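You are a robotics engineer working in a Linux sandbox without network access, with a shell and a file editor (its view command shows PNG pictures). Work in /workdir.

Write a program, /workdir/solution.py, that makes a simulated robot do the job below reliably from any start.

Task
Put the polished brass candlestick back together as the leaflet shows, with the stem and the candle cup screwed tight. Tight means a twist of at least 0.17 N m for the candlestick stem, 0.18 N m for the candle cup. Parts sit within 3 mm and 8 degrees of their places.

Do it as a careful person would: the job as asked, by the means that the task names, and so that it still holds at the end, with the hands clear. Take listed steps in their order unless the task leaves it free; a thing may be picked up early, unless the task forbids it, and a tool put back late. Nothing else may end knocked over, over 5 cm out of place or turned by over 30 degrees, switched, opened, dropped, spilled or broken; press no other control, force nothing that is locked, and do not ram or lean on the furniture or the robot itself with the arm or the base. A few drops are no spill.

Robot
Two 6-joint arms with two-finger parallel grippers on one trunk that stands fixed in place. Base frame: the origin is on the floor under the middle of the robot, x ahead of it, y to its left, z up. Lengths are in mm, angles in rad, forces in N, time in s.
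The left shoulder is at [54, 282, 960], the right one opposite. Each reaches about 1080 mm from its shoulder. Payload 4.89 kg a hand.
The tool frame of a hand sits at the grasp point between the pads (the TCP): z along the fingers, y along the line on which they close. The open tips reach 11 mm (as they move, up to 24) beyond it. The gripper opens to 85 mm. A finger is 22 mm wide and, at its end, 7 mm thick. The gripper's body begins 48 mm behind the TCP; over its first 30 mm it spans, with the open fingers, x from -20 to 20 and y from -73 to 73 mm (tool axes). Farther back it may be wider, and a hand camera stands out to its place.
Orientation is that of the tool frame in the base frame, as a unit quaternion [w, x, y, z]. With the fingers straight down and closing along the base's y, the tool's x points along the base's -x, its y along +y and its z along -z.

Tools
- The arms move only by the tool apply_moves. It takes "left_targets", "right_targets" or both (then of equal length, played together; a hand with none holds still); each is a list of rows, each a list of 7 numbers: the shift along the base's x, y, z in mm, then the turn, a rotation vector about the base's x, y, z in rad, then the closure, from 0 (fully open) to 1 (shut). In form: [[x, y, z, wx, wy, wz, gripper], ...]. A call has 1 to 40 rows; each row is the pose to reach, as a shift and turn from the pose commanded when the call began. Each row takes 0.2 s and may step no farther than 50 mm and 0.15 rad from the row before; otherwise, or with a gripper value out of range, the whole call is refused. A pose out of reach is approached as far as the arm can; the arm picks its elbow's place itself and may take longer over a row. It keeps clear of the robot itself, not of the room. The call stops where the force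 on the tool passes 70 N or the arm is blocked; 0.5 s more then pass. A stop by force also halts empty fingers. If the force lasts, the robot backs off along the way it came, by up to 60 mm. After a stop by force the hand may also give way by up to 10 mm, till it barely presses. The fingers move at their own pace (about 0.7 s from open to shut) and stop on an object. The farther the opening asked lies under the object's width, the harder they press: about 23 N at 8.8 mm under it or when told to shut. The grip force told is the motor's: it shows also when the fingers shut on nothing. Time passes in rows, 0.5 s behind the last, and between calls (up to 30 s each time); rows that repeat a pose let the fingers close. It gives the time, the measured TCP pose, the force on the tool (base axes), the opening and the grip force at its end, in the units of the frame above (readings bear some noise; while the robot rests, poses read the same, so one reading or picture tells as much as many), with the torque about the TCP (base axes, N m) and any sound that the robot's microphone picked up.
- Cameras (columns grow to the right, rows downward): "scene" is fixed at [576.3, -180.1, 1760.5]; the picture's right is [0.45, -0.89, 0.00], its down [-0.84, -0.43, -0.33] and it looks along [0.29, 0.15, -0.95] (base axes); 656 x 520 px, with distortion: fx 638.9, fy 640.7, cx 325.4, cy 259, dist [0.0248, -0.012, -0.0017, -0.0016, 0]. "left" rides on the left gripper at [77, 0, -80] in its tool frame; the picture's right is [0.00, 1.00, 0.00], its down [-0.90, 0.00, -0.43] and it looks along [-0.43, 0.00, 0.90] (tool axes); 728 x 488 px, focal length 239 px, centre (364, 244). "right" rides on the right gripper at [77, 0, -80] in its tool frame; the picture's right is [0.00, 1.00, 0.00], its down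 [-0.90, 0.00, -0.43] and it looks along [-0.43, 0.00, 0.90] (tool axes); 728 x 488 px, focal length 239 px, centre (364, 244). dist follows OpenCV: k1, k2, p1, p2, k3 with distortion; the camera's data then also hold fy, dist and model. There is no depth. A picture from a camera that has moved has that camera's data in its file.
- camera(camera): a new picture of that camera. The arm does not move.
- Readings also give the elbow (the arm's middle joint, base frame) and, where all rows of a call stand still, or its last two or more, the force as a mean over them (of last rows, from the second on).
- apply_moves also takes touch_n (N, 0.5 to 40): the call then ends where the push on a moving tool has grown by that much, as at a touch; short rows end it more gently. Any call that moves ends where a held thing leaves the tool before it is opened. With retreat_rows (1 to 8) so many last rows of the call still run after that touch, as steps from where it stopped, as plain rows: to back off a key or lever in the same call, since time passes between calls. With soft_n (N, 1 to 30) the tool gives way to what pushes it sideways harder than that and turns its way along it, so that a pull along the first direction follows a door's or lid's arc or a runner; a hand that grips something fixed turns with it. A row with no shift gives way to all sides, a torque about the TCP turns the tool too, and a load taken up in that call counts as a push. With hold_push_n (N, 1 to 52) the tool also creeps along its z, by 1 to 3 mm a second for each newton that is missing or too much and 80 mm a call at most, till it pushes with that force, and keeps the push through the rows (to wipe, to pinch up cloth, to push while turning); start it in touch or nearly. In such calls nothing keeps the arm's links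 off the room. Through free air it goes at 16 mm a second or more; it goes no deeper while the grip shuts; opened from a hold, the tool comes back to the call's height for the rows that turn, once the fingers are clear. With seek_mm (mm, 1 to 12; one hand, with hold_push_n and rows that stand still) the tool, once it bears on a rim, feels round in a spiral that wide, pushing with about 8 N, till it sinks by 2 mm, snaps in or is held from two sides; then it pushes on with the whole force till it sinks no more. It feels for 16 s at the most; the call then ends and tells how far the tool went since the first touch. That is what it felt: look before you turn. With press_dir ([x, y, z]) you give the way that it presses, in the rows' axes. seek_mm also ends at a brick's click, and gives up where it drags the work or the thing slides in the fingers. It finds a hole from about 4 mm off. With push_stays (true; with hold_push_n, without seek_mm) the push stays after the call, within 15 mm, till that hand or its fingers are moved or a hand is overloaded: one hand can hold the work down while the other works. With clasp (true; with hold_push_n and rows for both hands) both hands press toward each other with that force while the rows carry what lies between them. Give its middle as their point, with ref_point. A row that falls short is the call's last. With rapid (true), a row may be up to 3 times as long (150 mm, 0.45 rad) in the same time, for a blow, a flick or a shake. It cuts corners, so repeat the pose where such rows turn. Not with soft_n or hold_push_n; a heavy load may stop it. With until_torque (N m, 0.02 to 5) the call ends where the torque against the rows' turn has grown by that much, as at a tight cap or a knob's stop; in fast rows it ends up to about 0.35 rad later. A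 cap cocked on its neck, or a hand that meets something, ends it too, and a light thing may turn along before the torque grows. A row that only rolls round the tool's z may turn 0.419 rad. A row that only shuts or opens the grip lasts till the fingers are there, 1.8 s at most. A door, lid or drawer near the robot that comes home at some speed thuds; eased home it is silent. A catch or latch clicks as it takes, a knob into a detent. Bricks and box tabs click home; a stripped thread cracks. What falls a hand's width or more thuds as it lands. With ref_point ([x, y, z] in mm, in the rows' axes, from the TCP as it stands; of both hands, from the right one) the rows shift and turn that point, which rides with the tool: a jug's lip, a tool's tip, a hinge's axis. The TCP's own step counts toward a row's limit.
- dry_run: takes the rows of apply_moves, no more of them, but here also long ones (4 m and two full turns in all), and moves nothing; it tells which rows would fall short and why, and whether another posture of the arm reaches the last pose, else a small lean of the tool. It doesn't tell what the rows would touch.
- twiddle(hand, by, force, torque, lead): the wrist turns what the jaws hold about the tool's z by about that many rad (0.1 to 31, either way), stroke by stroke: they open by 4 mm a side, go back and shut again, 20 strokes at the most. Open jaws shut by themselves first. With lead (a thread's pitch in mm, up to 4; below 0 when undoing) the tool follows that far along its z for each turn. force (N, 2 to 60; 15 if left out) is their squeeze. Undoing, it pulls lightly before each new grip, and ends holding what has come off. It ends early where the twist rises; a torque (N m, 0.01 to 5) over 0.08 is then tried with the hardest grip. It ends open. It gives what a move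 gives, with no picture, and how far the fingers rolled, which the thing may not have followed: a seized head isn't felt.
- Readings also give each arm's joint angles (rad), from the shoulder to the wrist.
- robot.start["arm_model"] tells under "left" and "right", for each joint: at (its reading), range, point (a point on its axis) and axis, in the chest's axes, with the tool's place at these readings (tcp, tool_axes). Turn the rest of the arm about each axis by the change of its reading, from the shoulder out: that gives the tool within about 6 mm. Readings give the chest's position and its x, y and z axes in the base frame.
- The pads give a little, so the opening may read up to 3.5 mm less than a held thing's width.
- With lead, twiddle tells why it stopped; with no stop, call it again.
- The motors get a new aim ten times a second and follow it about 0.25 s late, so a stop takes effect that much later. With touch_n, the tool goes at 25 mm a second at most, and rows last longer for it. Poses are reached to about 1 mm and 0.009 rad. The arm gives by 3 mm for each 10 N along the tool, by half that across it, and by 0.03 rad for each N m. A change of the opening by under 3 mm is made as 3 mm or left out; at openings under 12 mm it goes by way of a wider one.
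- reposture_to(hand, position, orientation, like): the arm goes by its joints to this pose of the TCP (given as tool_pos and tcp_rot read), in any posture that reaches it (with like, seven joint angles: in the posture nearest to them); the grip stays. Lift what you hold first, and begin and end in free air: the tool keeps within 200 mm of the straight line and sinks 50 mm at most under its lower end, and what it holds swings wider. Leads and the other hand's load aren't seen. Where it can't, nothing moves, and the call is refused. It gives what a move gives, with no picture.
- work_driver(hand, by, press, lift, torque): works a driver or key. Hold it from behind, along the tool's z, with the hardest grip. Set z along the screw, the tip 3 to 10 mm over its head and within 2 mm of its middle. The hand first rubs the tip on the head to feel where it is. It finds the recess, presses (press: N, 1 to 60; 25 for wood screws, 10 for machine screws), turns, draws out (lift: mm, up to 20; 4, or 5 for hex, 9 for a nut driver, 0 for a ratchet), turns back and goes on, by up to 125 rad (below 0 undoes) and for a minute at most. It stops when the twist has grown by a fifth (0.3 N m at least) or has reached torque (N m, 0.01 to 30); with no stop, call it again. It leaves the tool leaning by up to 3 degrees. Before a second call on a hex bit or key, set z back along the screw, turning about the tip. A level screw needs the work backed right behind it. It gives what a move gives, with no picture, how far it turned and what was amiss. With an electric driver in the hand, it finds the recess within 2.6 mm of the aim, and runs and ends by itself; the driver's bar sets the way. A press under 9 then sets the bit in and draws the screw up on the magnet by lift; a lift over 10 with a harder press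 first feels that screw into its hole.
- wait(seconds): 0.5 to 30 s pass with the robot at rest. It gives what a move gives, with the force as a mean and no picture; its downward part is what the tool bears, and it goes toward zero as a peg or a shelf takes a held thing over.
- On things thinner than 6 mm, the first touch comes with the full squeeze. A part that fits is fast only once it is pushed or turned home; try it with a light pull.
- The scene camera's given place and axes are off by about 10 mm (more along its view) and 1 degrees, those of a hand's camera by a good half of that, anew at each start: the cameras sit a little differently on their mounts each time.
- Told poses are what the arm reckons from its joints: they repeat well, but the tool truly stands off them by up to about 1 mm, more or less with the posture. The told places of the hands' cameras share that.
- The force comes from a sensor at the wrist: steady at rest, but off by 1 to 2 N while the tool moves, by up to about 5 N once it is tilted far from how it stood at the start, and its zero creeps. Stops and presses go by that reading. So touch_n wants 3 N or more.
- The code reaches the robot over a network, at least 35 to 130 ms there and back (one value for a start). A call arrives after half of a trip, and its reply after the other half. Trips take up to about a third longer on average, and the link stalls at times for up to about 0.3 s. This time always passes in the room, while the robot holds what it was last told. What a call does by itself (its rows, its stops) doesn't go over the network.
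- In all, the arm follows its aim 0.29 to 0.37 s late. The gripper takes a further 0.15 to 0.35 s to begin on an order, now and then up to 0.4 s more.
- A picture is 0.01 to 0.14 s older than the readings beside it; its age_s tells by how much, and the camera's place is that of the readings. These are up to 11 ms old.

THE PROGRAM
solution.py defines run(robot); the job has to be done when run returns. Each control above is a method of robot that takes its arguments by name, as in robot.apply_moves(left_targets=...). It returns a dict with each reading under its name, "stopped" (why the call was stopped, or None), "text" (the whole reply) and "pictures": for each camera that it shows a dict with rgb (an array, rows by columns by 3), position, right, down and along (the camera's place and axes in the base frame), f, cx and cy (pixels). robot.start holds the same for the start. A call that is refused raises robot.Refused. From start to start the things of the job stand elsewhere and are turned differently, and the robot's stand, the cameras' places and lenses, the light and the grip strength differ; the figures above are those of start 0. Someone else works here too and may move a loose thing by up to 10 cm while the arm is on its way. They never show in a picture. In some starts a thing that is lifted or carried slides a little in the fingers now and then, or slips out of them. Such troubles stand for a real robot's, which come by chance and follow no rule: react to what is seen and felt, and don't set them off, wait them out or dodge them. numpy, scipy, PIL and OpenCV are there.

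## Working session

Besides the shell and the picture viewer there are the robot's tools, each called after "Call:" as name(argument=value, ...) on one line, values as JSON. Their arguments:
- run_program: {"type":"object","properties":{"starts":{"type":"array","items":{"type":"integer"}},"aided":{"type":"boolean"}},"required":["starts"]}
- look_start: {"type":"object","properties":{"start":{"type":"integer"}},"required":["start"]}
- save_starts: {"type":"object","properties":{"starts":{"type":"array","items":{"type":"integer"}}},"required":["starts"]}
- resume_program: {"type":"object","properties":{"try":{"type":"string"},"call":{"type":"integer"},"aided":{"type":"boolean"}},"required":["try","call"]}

Start 0 reads:
time_s: 0.0
left_tool_pos: [639.4, 260.1, 1048.2]
left_tcp_rot: [0.0, 0.0, 1.0, 0.0]
left_wrist_force: [0.0, 0.0, 0.0]
left_moment: [0.0, 0.0, 0.0]
left_grip_width: 85.3
left_finger_force: 0.0
left_joint angles: [0.044, 0.243, 0.0, 1.539, 1.784, 1.571, 0.044]
left_elbow: [162.0, 408.0, 1372.9]
right_tool_pos: [543.0, -274.6, 987.5]
right_tcp_rot: [0.0, 0.0, 1.0, 0.0]
right_wrist_force: [0.0, 0.0, 0.0]
right_moment: [0.0, 0.0, 0.0]
right_grip_width: 85.3
right_finger_force: 0.2
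right_joint angles: [0.024, 0.061, 0.0, 1.915, 1.976, 1.571, 0.023]
right_elbow: [85.9, -412.0, 1384.0]
chest position: [-0.1, -0.1, 959.9]
chest axes: [[1.0, 0.0, 0.0], [0.0, 1.0, 0.0], [0.0, 0.0, 1.0]]
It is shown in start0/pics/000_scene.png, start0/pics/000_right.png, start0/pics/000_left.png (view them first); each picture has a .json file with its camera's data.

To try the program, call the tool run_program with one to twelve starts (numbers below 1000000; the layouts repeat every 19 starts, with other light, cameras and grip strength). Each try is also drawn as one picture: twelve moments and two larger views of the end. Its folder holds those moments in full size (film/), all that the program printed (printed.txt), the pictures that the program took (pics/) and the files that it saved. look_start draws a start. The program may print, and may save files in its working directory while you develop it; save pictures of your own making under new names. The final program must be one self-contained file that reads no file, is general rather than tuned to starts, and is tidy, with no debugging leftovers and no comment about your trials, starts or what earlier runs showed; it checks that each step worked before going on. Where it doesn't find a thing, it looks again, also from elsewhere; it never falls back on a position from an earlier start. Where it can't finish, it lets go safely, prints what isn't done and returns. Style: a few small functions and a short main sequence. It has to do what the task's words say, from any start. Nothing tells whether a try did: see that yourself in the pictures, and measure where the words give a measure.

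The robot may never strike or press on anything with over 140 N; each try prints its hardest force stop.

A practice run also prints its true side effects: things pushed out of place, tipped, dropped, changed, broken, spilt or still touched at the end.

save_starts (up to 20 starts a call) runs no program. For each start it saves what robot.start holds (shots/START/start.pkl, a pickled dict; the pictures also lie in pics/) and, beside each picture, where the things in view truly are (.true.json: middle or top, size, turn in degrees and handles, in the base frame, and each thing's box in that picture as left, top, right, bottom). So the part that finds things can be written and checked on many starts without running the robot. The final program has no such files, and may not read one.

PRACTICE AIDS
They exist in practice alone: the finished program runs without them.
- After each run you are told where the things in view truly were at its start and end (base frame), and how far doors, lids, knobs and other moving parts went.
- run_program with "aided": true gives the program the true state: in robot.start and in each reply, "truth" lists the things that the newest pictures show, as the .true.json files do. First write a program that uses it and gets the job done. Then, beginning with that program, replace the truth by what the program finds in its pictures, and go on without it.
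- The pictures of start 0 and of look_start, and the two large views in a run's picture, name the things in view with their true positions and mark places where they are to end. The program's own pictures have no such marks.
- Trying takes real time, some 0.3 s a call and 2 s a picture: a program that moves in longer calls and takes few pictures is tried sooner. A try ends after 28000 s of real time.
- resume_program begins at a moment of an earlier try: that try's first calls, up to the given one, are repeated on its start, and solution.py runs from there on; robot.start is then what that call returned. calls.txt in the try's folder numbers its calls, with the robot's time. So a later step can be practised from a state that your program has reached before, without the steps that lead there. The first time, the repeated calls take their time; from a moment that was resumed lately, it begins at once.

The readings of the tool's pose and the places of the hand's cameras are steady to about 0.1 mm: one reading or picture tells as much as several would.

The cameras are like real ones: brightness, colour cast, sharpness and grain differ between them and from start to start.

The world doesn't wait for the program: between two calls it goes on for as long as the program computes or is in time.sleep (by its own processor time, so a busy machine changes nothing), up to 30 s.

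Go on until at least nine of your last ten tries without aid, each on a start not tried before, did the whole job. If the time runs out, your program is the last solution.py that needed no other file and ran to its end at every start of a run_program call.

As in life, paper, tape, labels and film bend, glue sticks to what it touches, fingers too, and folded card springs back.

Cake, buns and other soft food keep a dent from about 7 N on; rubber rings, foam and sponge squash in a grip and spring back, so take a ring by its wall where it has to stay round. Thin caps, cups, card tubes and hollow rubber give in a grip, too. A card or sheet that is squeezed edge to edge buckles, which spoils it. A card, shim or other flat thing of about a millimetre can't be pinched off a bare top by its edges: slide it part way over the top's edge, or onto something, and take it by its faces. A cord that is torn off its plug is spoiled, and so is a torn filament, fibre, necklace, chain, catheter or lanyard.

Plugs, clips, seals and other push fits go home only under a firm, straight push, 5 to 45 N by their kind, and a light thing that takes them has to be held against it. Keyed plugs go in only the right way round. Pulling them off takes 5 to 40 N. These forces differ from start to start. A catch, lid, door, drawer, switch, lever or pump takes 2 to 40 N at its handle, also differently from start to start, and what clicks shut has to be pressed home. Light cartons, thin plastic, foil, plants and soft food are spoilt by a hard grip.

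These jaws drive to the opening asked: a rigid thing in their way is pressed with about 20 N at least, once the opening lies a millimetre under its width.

```bash
cd /workdir; ls -laR . | head -50; cat start0/pics/*.json; nproc; python3 -c "import cv2, numpy, scipy; print(cv2.__version__, numpy.__version__, scipy.__version__)"
```

```text
.:
total 16
drwxr-xr-x  4 agent agent 4096 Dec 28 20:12 .
drwxr-xr-x 22 root  root  4096 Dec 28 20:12 ..
drwxr-xr-x  2 agent agent 4096 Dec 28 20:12 pics
drwxr-xr-x  3 agent agent 4096 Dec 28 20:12 start0

./pics:
total 8
drwxr-xr-x 2 agent agent 4096 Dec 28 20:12 .
drwxr-xr-x 4 agent agent 4096 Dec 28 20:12 ..

./start0:
total 12
drwxr-xr-x 3 agent agent 4096 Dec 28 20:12 .
drwxr-xr-x 4 agent agent 4096 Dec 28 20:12 ..
drwxr-xr-x 2 agent agent 4096 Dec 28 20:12 pics

./start0/pics:
total 1576
drwxr-xr-x 2 agent agent   4096 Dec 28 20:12 .
drwxr-xr-x 3 agent agent   4096 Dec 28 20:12 ..
-rw-r--r-- 1 agent agent    193 Jan  1  1970 000_left.json
-rw-r--r-- 1 agent agent 537795 Jan  1  1970 000_left.png
-rw-r--r-- 1 agent agent    192 Jan  1  1970 000_right.json
-rw-r--r-- 1 agent agent 543124 Jan  1  1970 000_right.png
-rw-r--r-- 1 agent agent    276 Jan  1  1970 000_scene.json
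-rw-r--r-- 1 agent agent 507458 Jan  1  1970 000_scene.png
{"position": [562.6, 259.1, 1127.4], "right": [0.0009, 1.0, 0.0008], "down": [0.9021, -0.0011, 0.4315], "along": [0.4315, 0.0004, -0.9021], "f": 238.7, "cx": 364.0, "cy": 244.0, "age_s": 0.052}{"position": [465.9, -275.2, 1067.6], "right": [-0.0, 1.0, 0.0005], "down": [0.9027, -0.0002, 0.4303], "along": [0.4303, 0.0005, -0.9027], "f": 238.7, "cx": 364.0, "cy": 244.0, "age_s": 0.029}{"position": [576.3, -180.1, 1760.5], "right": [0.4504, -0.8928, 0.0], "down": [-0.8438, -0.4257, -0.3269], "along": [0.2919, 0.1473, -0.9451], "f": 638.9, "cx": 325.4, "cy": 259.0, "fy": 640.7, "dist": [0.0248, -0.012, -0.0017, -0.0016, 0], "model": "radial", "age_s": 0.046}2
4.12.0 2.3.5 1.16.1
```

View /workdir/start0/pics/000_scene.png

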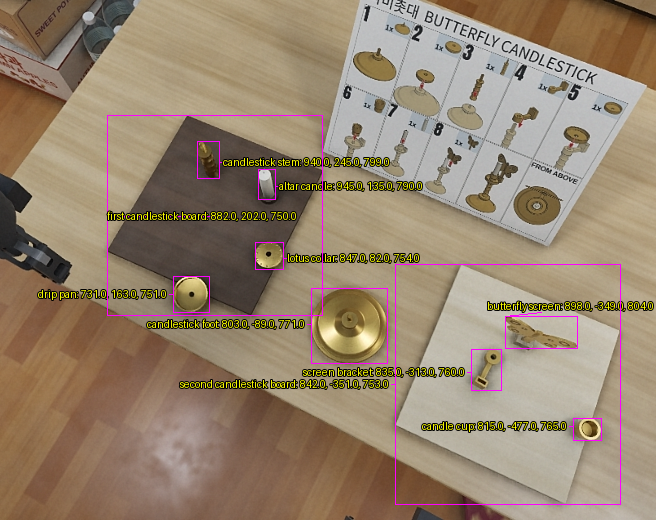

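View /workdir/start0/pics/000_right.png

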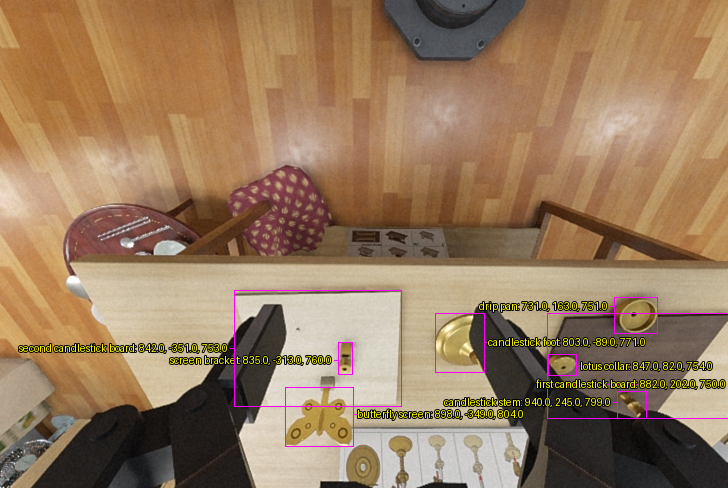

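View /workdir/start0/pics/000_left.png

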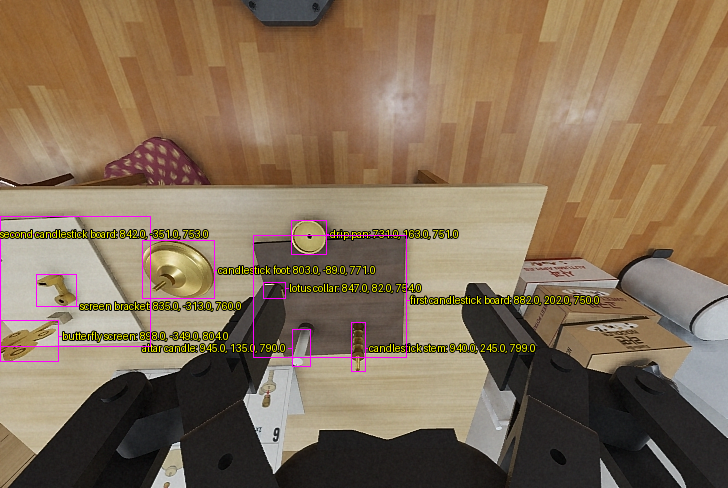

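Call:
save_starts(starts=[0,1,2,3,4,5,6,7,8,9,10,11,12,13,14,15,16,17,18])

```text
shots/0: start.pkl, pics/000_scene.true.json, pics/000_right.true.json, pics/000_left.true.json
shots/1: start.pkl, pics/000_scene.true.json, pics/000_right.true.json, pics/000_left.true.json
shots/2: start.pkl, pics/000_scene.true.json, pics/000_right.true.json, pics/000_left.true.json
shots/3: start.pkl, pics/000_scene.true.json, pics/000_right.true.json, pics/000_left.true.json
shots/4: start.pkl, pics/000_scene.true.json, pics/000_right.true.json, pics/000_left.true.json
shots/5: start.pkl, pics/000_scene.true.json, pics/000_right.true.json, pics/000_left.true.json
shots/6: start.pkl, pics/000_scene.true.json, pics/000_right.true.json, pics/000_left.true.json
shots/7: start.pkl, pics/000_scene.true.json, pics/000_right.true.json, pics/000_left.true.json
shots/8: start.pkl, pics/000_scene.true.json, pics/000_right.true.json, pics/000_left.true.json
shots/9: start.pkl, pics/000_scene.true.json, pics/000_right.true.json, pics/000_left.true.json
shots/10: start.pkl, pics/000_scene.true.json, pics/000_right.true.json, pics/000_left.true.json
shots/11: start.pkl, pics/000_scene.true.json, pics/000_right.true.json, pics/000_left.true.json
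shots/12: start.pkl, pics/000_scene.true.json, pics/000_right.true.json, pics/000_left.true.json
shots/13: start.pkl, pics/000_scene.true.json, pics/000_right.true.json, pics/000_left.true.json
shots/14: start.pkl, pics/000_scene.true.json, pics/000_right.true.json, pics/000_left.true.json
shots/15: start.pkl, pics/000_scene.true.json, pics/000_right.true.json, pics/000_left.true.json
shots/16: start.pkl, pics/000_scene.true.json, pics/000_right.true.json, pics/000_left.true.json
shots/17: start.pkl, pics/000_scene.true.json, pics/000_right.true.json, pics/000_left.true.json
shots/18: start.pkl, pics/000_scene.true.json, pics/000_right.true.json, pics/000_left.true.json
```

```bash
cd /workdir; python3 -c "
from PIL import Image
im=Image.open('start0/pics/000_scene.png').crop((315,0,656,255)).resize((1364,1020),Image.LANCZOS); im.save('/tmp/a.png')"
```

```text
(no output)
```

View /tmp/a.png

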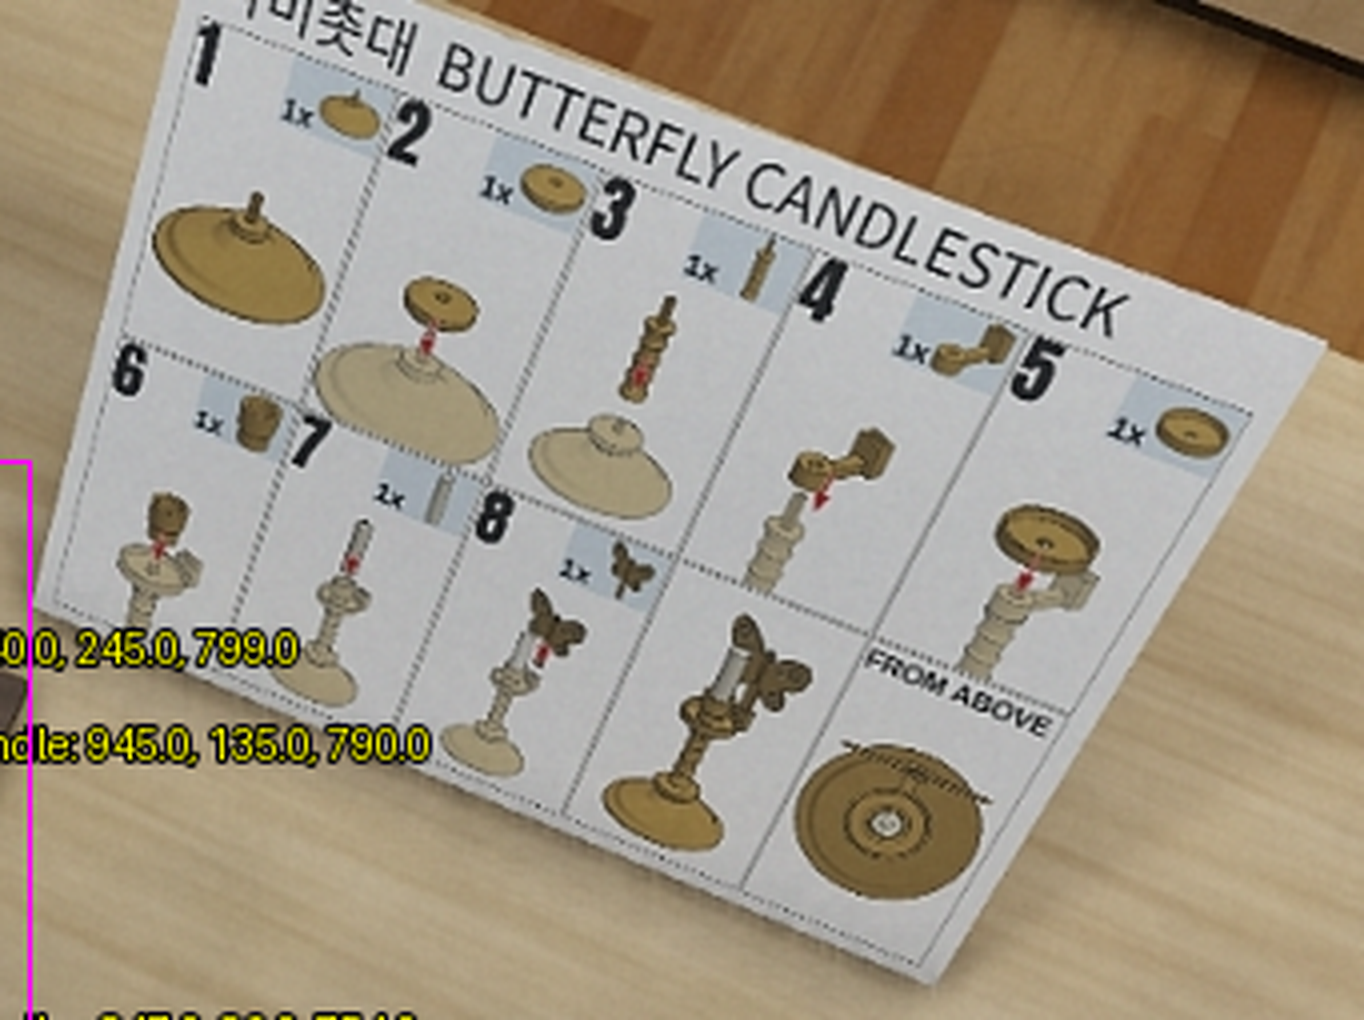

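```bash
cd /workdir; cat shots/0/pics/000_scene.true.json; echo; ls shots/0 shots/0/pics; python3 -c "
import pickle
s=pickle.load(open('shots/0/start.pkl','rb'))
for k,v in s.items():
    if k=='pictures':
        for c,p in v.items(): print(c,{a:(b if a!='rgb' else b.shape) for a,b in p.items()})
    else: print(k,v)
"
```

```text
{"time_s": 0.0, "things": [{"name": "candlestick foot", "centre": [803.0, -89.0, 771.0], "size": [124.0, 124.0, 62.0], "yaw": 121.0, "tilt": 0, "foot_top_z": [740.0, 802.0], "box": [311, 288, 387, 363]}, {"name": "lotus collar", "centre": [847.0, 82.0, 754.0], "size": [46.0, 44.0, 12.0], "yaw": -129.0, "tilt": 0, "foot_top_z": [748.0, 760.0], "box": [255, 242, 283, 269]}, {"name": "screen bracket", "centre": [835.0, -313.0, 760.0], "size": [23.0, 63.0, 24.0], "yaw": 86.0, "tilt": 0, "foot_top_z": [748.0, 772.0], "box": [471, 349, 501, 390]}, {"name": "drip pan", "centre": [731.0, 163.0, 751.0], "size": [58.0, 57.0, 11.0], "yaw": 161.0, "tilt": 13, "foot_top_z": [737.0, 765.0], "box": [173, 276, 209, 312]}, {"name": "altar candle", "centre": [945.0, 135.0, 790.0], "size": [20.0, 20.0, 85.0], "yaw": -87.0, "tilt": 0, "foot_top_z": [748.0, 833.0], "box": [258, 169, 275, 199]}, {"name": "butterfly screen", "centre": [898.0, -349.0, 804.0], "size": [106.0, 4.0, 113.0], "yaw": -88.0, "tilt": 4, "foot_top_z": [748.0, 861.0], "box": [505, 316, 577, 348]}, {"name": "candlestick stem", "centre": [940.0, 245.0, 799.0], "size": [24.0, 24.0, 102.0], "yaw": -87.0, "tilt": 0, "foot_top_z": [748.0, 850.0], "box": [197, 141, 219, 178]}, {"name": "candle cup", "centre": [815.0, -477.0, 765.0], "size": [31.0, 31.0, 34.0], "yaw": 30.0, "tilt": 0, "foot_top_z": [748.0, 782.0], "box": [573, 418, 601, 440]}, {"name": "second candlestick board", "centre": [842.0, -351.0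, 753.0], "size": [270.0, 285.0, 26.0], "yaw": -88.0, "tilt": 0, "foot_top_z": [740.0, 766.0], "box": [395, 264, 620, 504]}, {"name": "first candlestick board", "centre": [882.0, 202.0, 750.0], "size": [270.0, 285.0, 20.0], "yaw": -87.0, "tilt": 0, "foot_top_z": [740.0, 760.0], "box": [107, 115, 322, 315]}]}
shots/0:
pics
start.pkl

shots/0/pics:
000_left.json
000_left.png
000_left.true.json
000_right.json
000_right.png
000_right.true.json
000_scene.json
000_scene.png
000_scene.true.json
stopped None
text time_s: 0.0
left_tool_pos: [639.4, 260.1, 1048.2]
left_tcp_rot: [0.0, 0.0, 1.0, 0.0]
left_wrist_force: [0.0, 0.0, 0.0]
left_moment: [0.0, 0.0, 0.0]
left_grip_width: 85.3
left_finger_force: 0.0
left_joint angles: [0.044, 0.243, 0.0, 1.539, 1.784, 1.571, 0.044]
left_elbow: [162.0, 408.0, 1372.9]
right_tool_pos: [543.0, -274.6, 987.5]
right_tcp_rot: [0.0, 0.0, 1.0, 0.0]
right_wrist_force: [0.0, 0.0, 0.0]
right_moment: [0.0, 0.0, 0.0]
right_grip_width: 85.3
right_finger_force: 0.2
right_joint angles: [0.024, 0.061, 0.0, 1.915, 1.976, 1.571, 0.023]
right_elbow: [85.9, -412.0, 1384.0]
chest position: [-0.1, -0.1, 959.9]
chest axes: [[1.0, 0.0, 0.0], [0.0, 1.0, 0.0], [0.0, 0.0, 1.0]]
time_s 0.0
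left_tool_pos [639.4, 260.1, 1048.2]
left_tcp_rot [0.0, 0.0, 1.0, 0.0]
left_wrist_force [0.0, 0.0, 0.0]
left_moment [0.0, 0.0, 0.0]
left_grip_width 85.3
left_finger_force 0.0
left_joint angles [0.044, 0.243, 0.0, 1.539, 1.784, 1.571, 0.044]
left_elbow [162.0, 408.0, 1372.9]
right_tool_pos [543.0, -274.6, 987.5]
right_tcp_rot [0.0, 0.0, 1.0, 0.0]
right_wrist_force [0.0, 0.0, 0.0]
right_moment [0.0, 0.0, 0.0]
right_grip_width 85.3
right_finger_force 0.2
right_joint angles [0.024, 0.061, 0.0, 1.915, 1.976, 1.571, 0.023]
right_elbow [85.9, -412.0, 1384.0]
chest position [-0.1, -0.1, 959.9]
chest axes [[1.0, 0.0, 0.0], [0.0, 1.0, 0.0], [0.0, 0.0, 1.0]]
scene {'position': array([ 576.3, -180.1, 1760.5]), 'right': array([ 0.4504, -0.8928,  0.    ]), 'down': array([-0.8438, -0.4257, -0.3269]), 'along': array([ 0.2919,  0.1473, -0.9451]), 'f': 638.9, 'cx': 325.4, 'cy': 259.0, 'fy': 640.7, 'dist': array([ 0.0248, -0.012 , -0.0017, -0.0016,  0.    ]), 'model': 'radial', 'age_s': 0.046, 'rgb': (520, 656, 3)}
right {'position': array([ 465.9, -275.2, 1067.6]), 'right': array([-0.e+00,  1.e+00,  5.e-04]), 'down': array([ 9.027e-01, -2.000e-04,  4.303e-01]), 'along': array([ 4.303e-01,  5.000e-04, -9.027e-01]), 'f': 238.7, 'cx': 364.0, 'cy': 244.0, 'age_s': 0.029, 'rgb': (488, 728, 3)}
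left {'position': array([ 562.6,  259.1, 1127.4]), 'right': array([9.e-04, 1.e+00, 8.e-04]), 'down': array([ 0.9021, -0.0011,  0.4315]), 'along': array([ 4.315e-01,  4.000e-04, -9.021e-01]), 'f': 238.7, 'cx': 364.0, 'cy': 244.0, 'age_s': 0.052, 'rgb': (488, 728, 3)}
arm_model {'left': {'at': [0.04451, 0.24295, 0.0, 1.53938, 1.7832, 1.5708, 0.04416], 'range': [[-2.96706, 2.96706], [-1.65806, 1.95477], [0.0, 0.0], [0.03491, 2.86234], [-1.15192, 4.76475], [-2.96706, 2.96706], [-3.05433, 3.05433]], 'point': [[60.0, 420.0, 0.0], [53.9, 282.1, 0.0], [53.9, 282.1, 0.0], [161.9, 408.5, 412.5], [544.7, 391.4, 330.2], [539.1, 264.6, 330.2], [639.1, 260.1, 230.3]], 'axis': [[0.0, 0.0, -1.0], [0.0444, 0.999, 0.0], [0.0, 0.0, 0.0], [0.0444, 0.999, 0.0], [-0.0444, -0.999, 0.0], [0.999, -0.0444, 0.0008], [-0.0008, 0.0, 1.0]], 'slides': [False, False, False, False, False, False, False], 'tcp': [639.2, 260.1, 88.2], 'tool_axes': [[-1.0, 0.0003, -0.0008], [0.0003, 1.0, 0.0], [0.0008, 0.0, -1.0]]}, 'right': {'at': [0.02374, 0.06161, 0.0, 1.91498, 1.97624, 1.57132, 0.02339], 'range': [[-2.96706, 2.96706], [-1.65806, 1.95477], [0.0, 0.0], [0.03491, 2.86234], [-1.15192, 4.76475], [-2.96706, 2.96706], [-3.05433, 3.05433]], 'point': [[60.0, -420.0, 0.0], [56.7, -282.0, 0.0], [56.7, -282.0, 0.0], [86.0, -412.4, 424.2], [446.0, -403.8, 269.5], [443.0, -276.8, 269.5], [543.0, -274.5, 169.4]], 'axis': [[0.0, 0.0, 1.0], [-0.0238, 0.9997, 0.0], [0.0, 0.0, 0.0], [-0.0238, 0.9997, 0.0], [0.0238, -0.9997, 0.0], [-0.9997, -0.0238, 0.0003], [-0.0003, -0.0006, -1.0]], 'slides': [False, False, False, False, False, False, False], 'tcp': [542.9, -274.6, 27.4], 'tool_axes': [[-1.0, -0.0004, 0.0003], [-0.0004, 1.0, -0.0006], [-0.0003, -0.0006, -1.0]]}}
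```

```bash
cd /workdir; python3 -c "
from PIL import Image
for k in range(4):
    W=Image.new('RGB',(656*3,520*2))
    for j in range(6):
        i=k*6+j
        if i>18: break
        W.paste(Image.open(f'shots/{i}/pics/000_scene.png'),(656*(j%3),520*(j//3)))
    W.save(f'/tmp/m{k}.png')
"
```

```text
(no output)
```

View /tmp/m0.png

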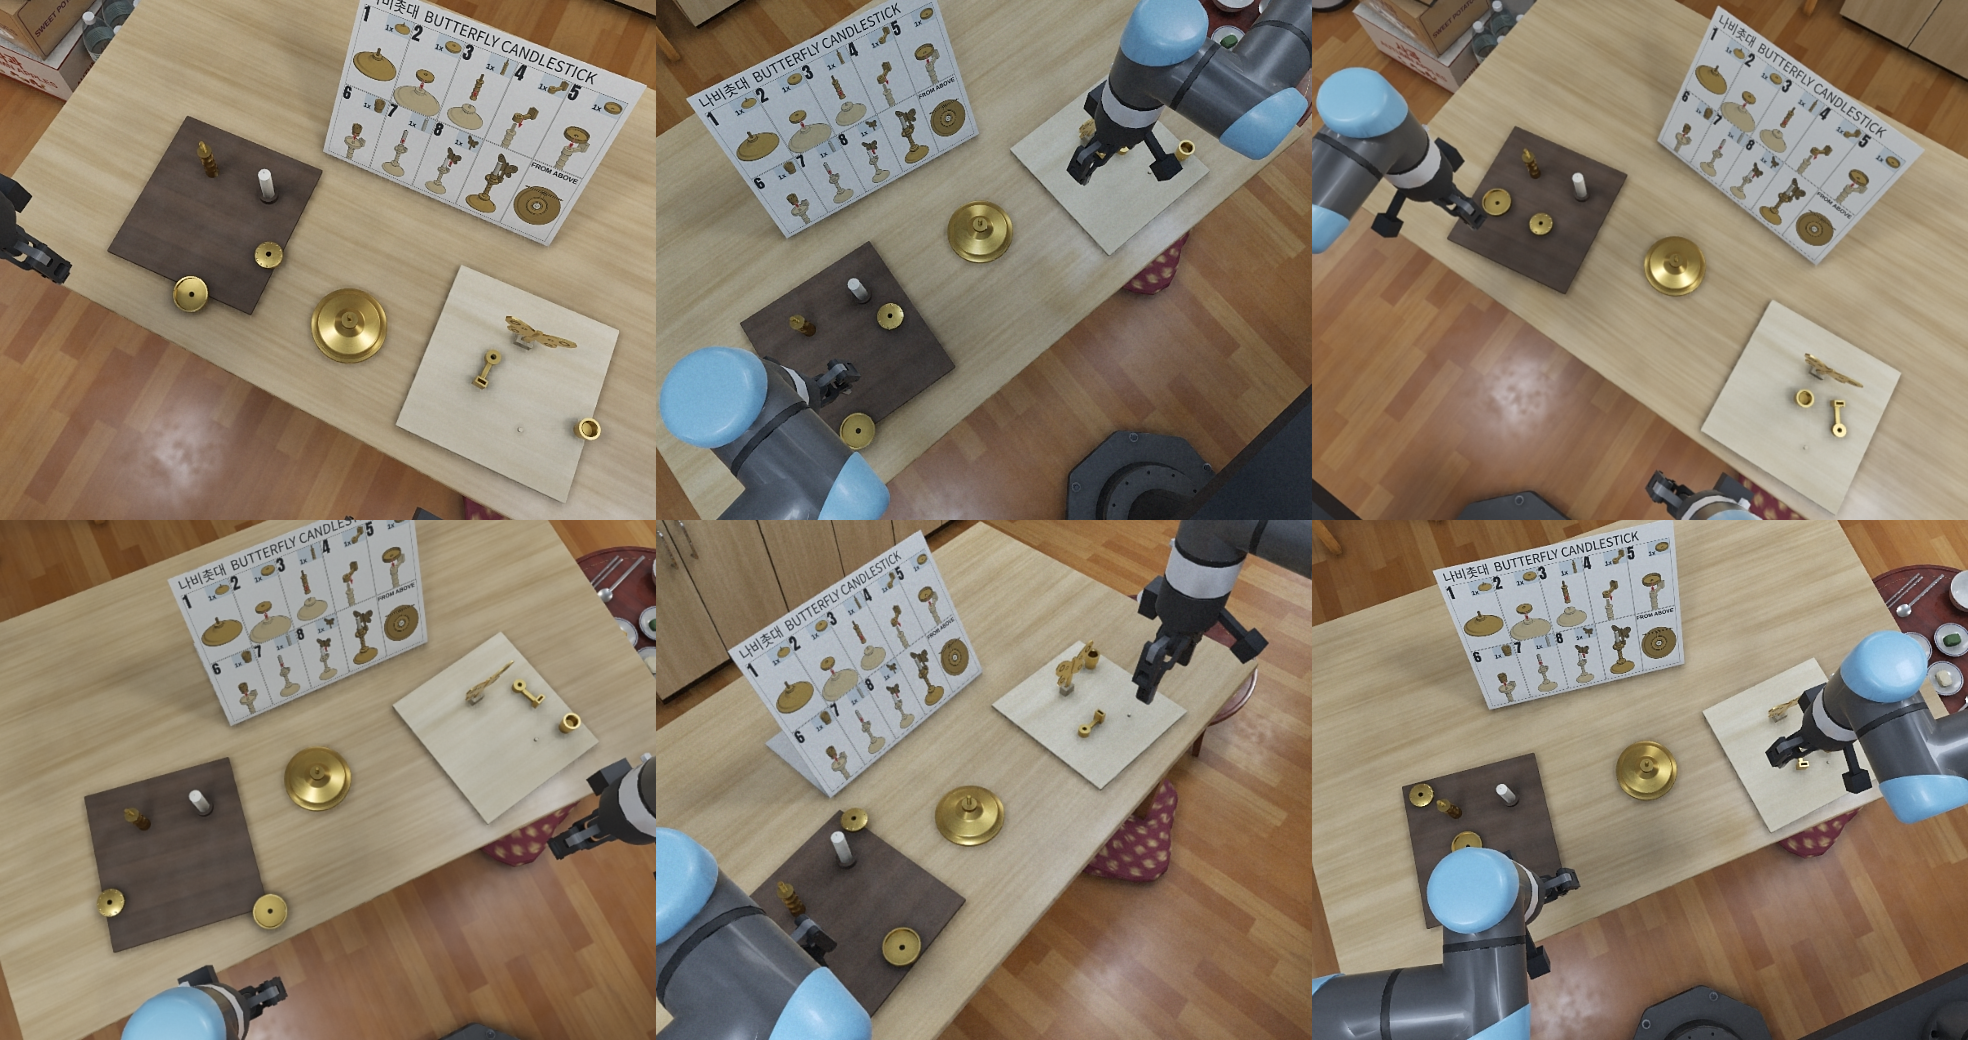

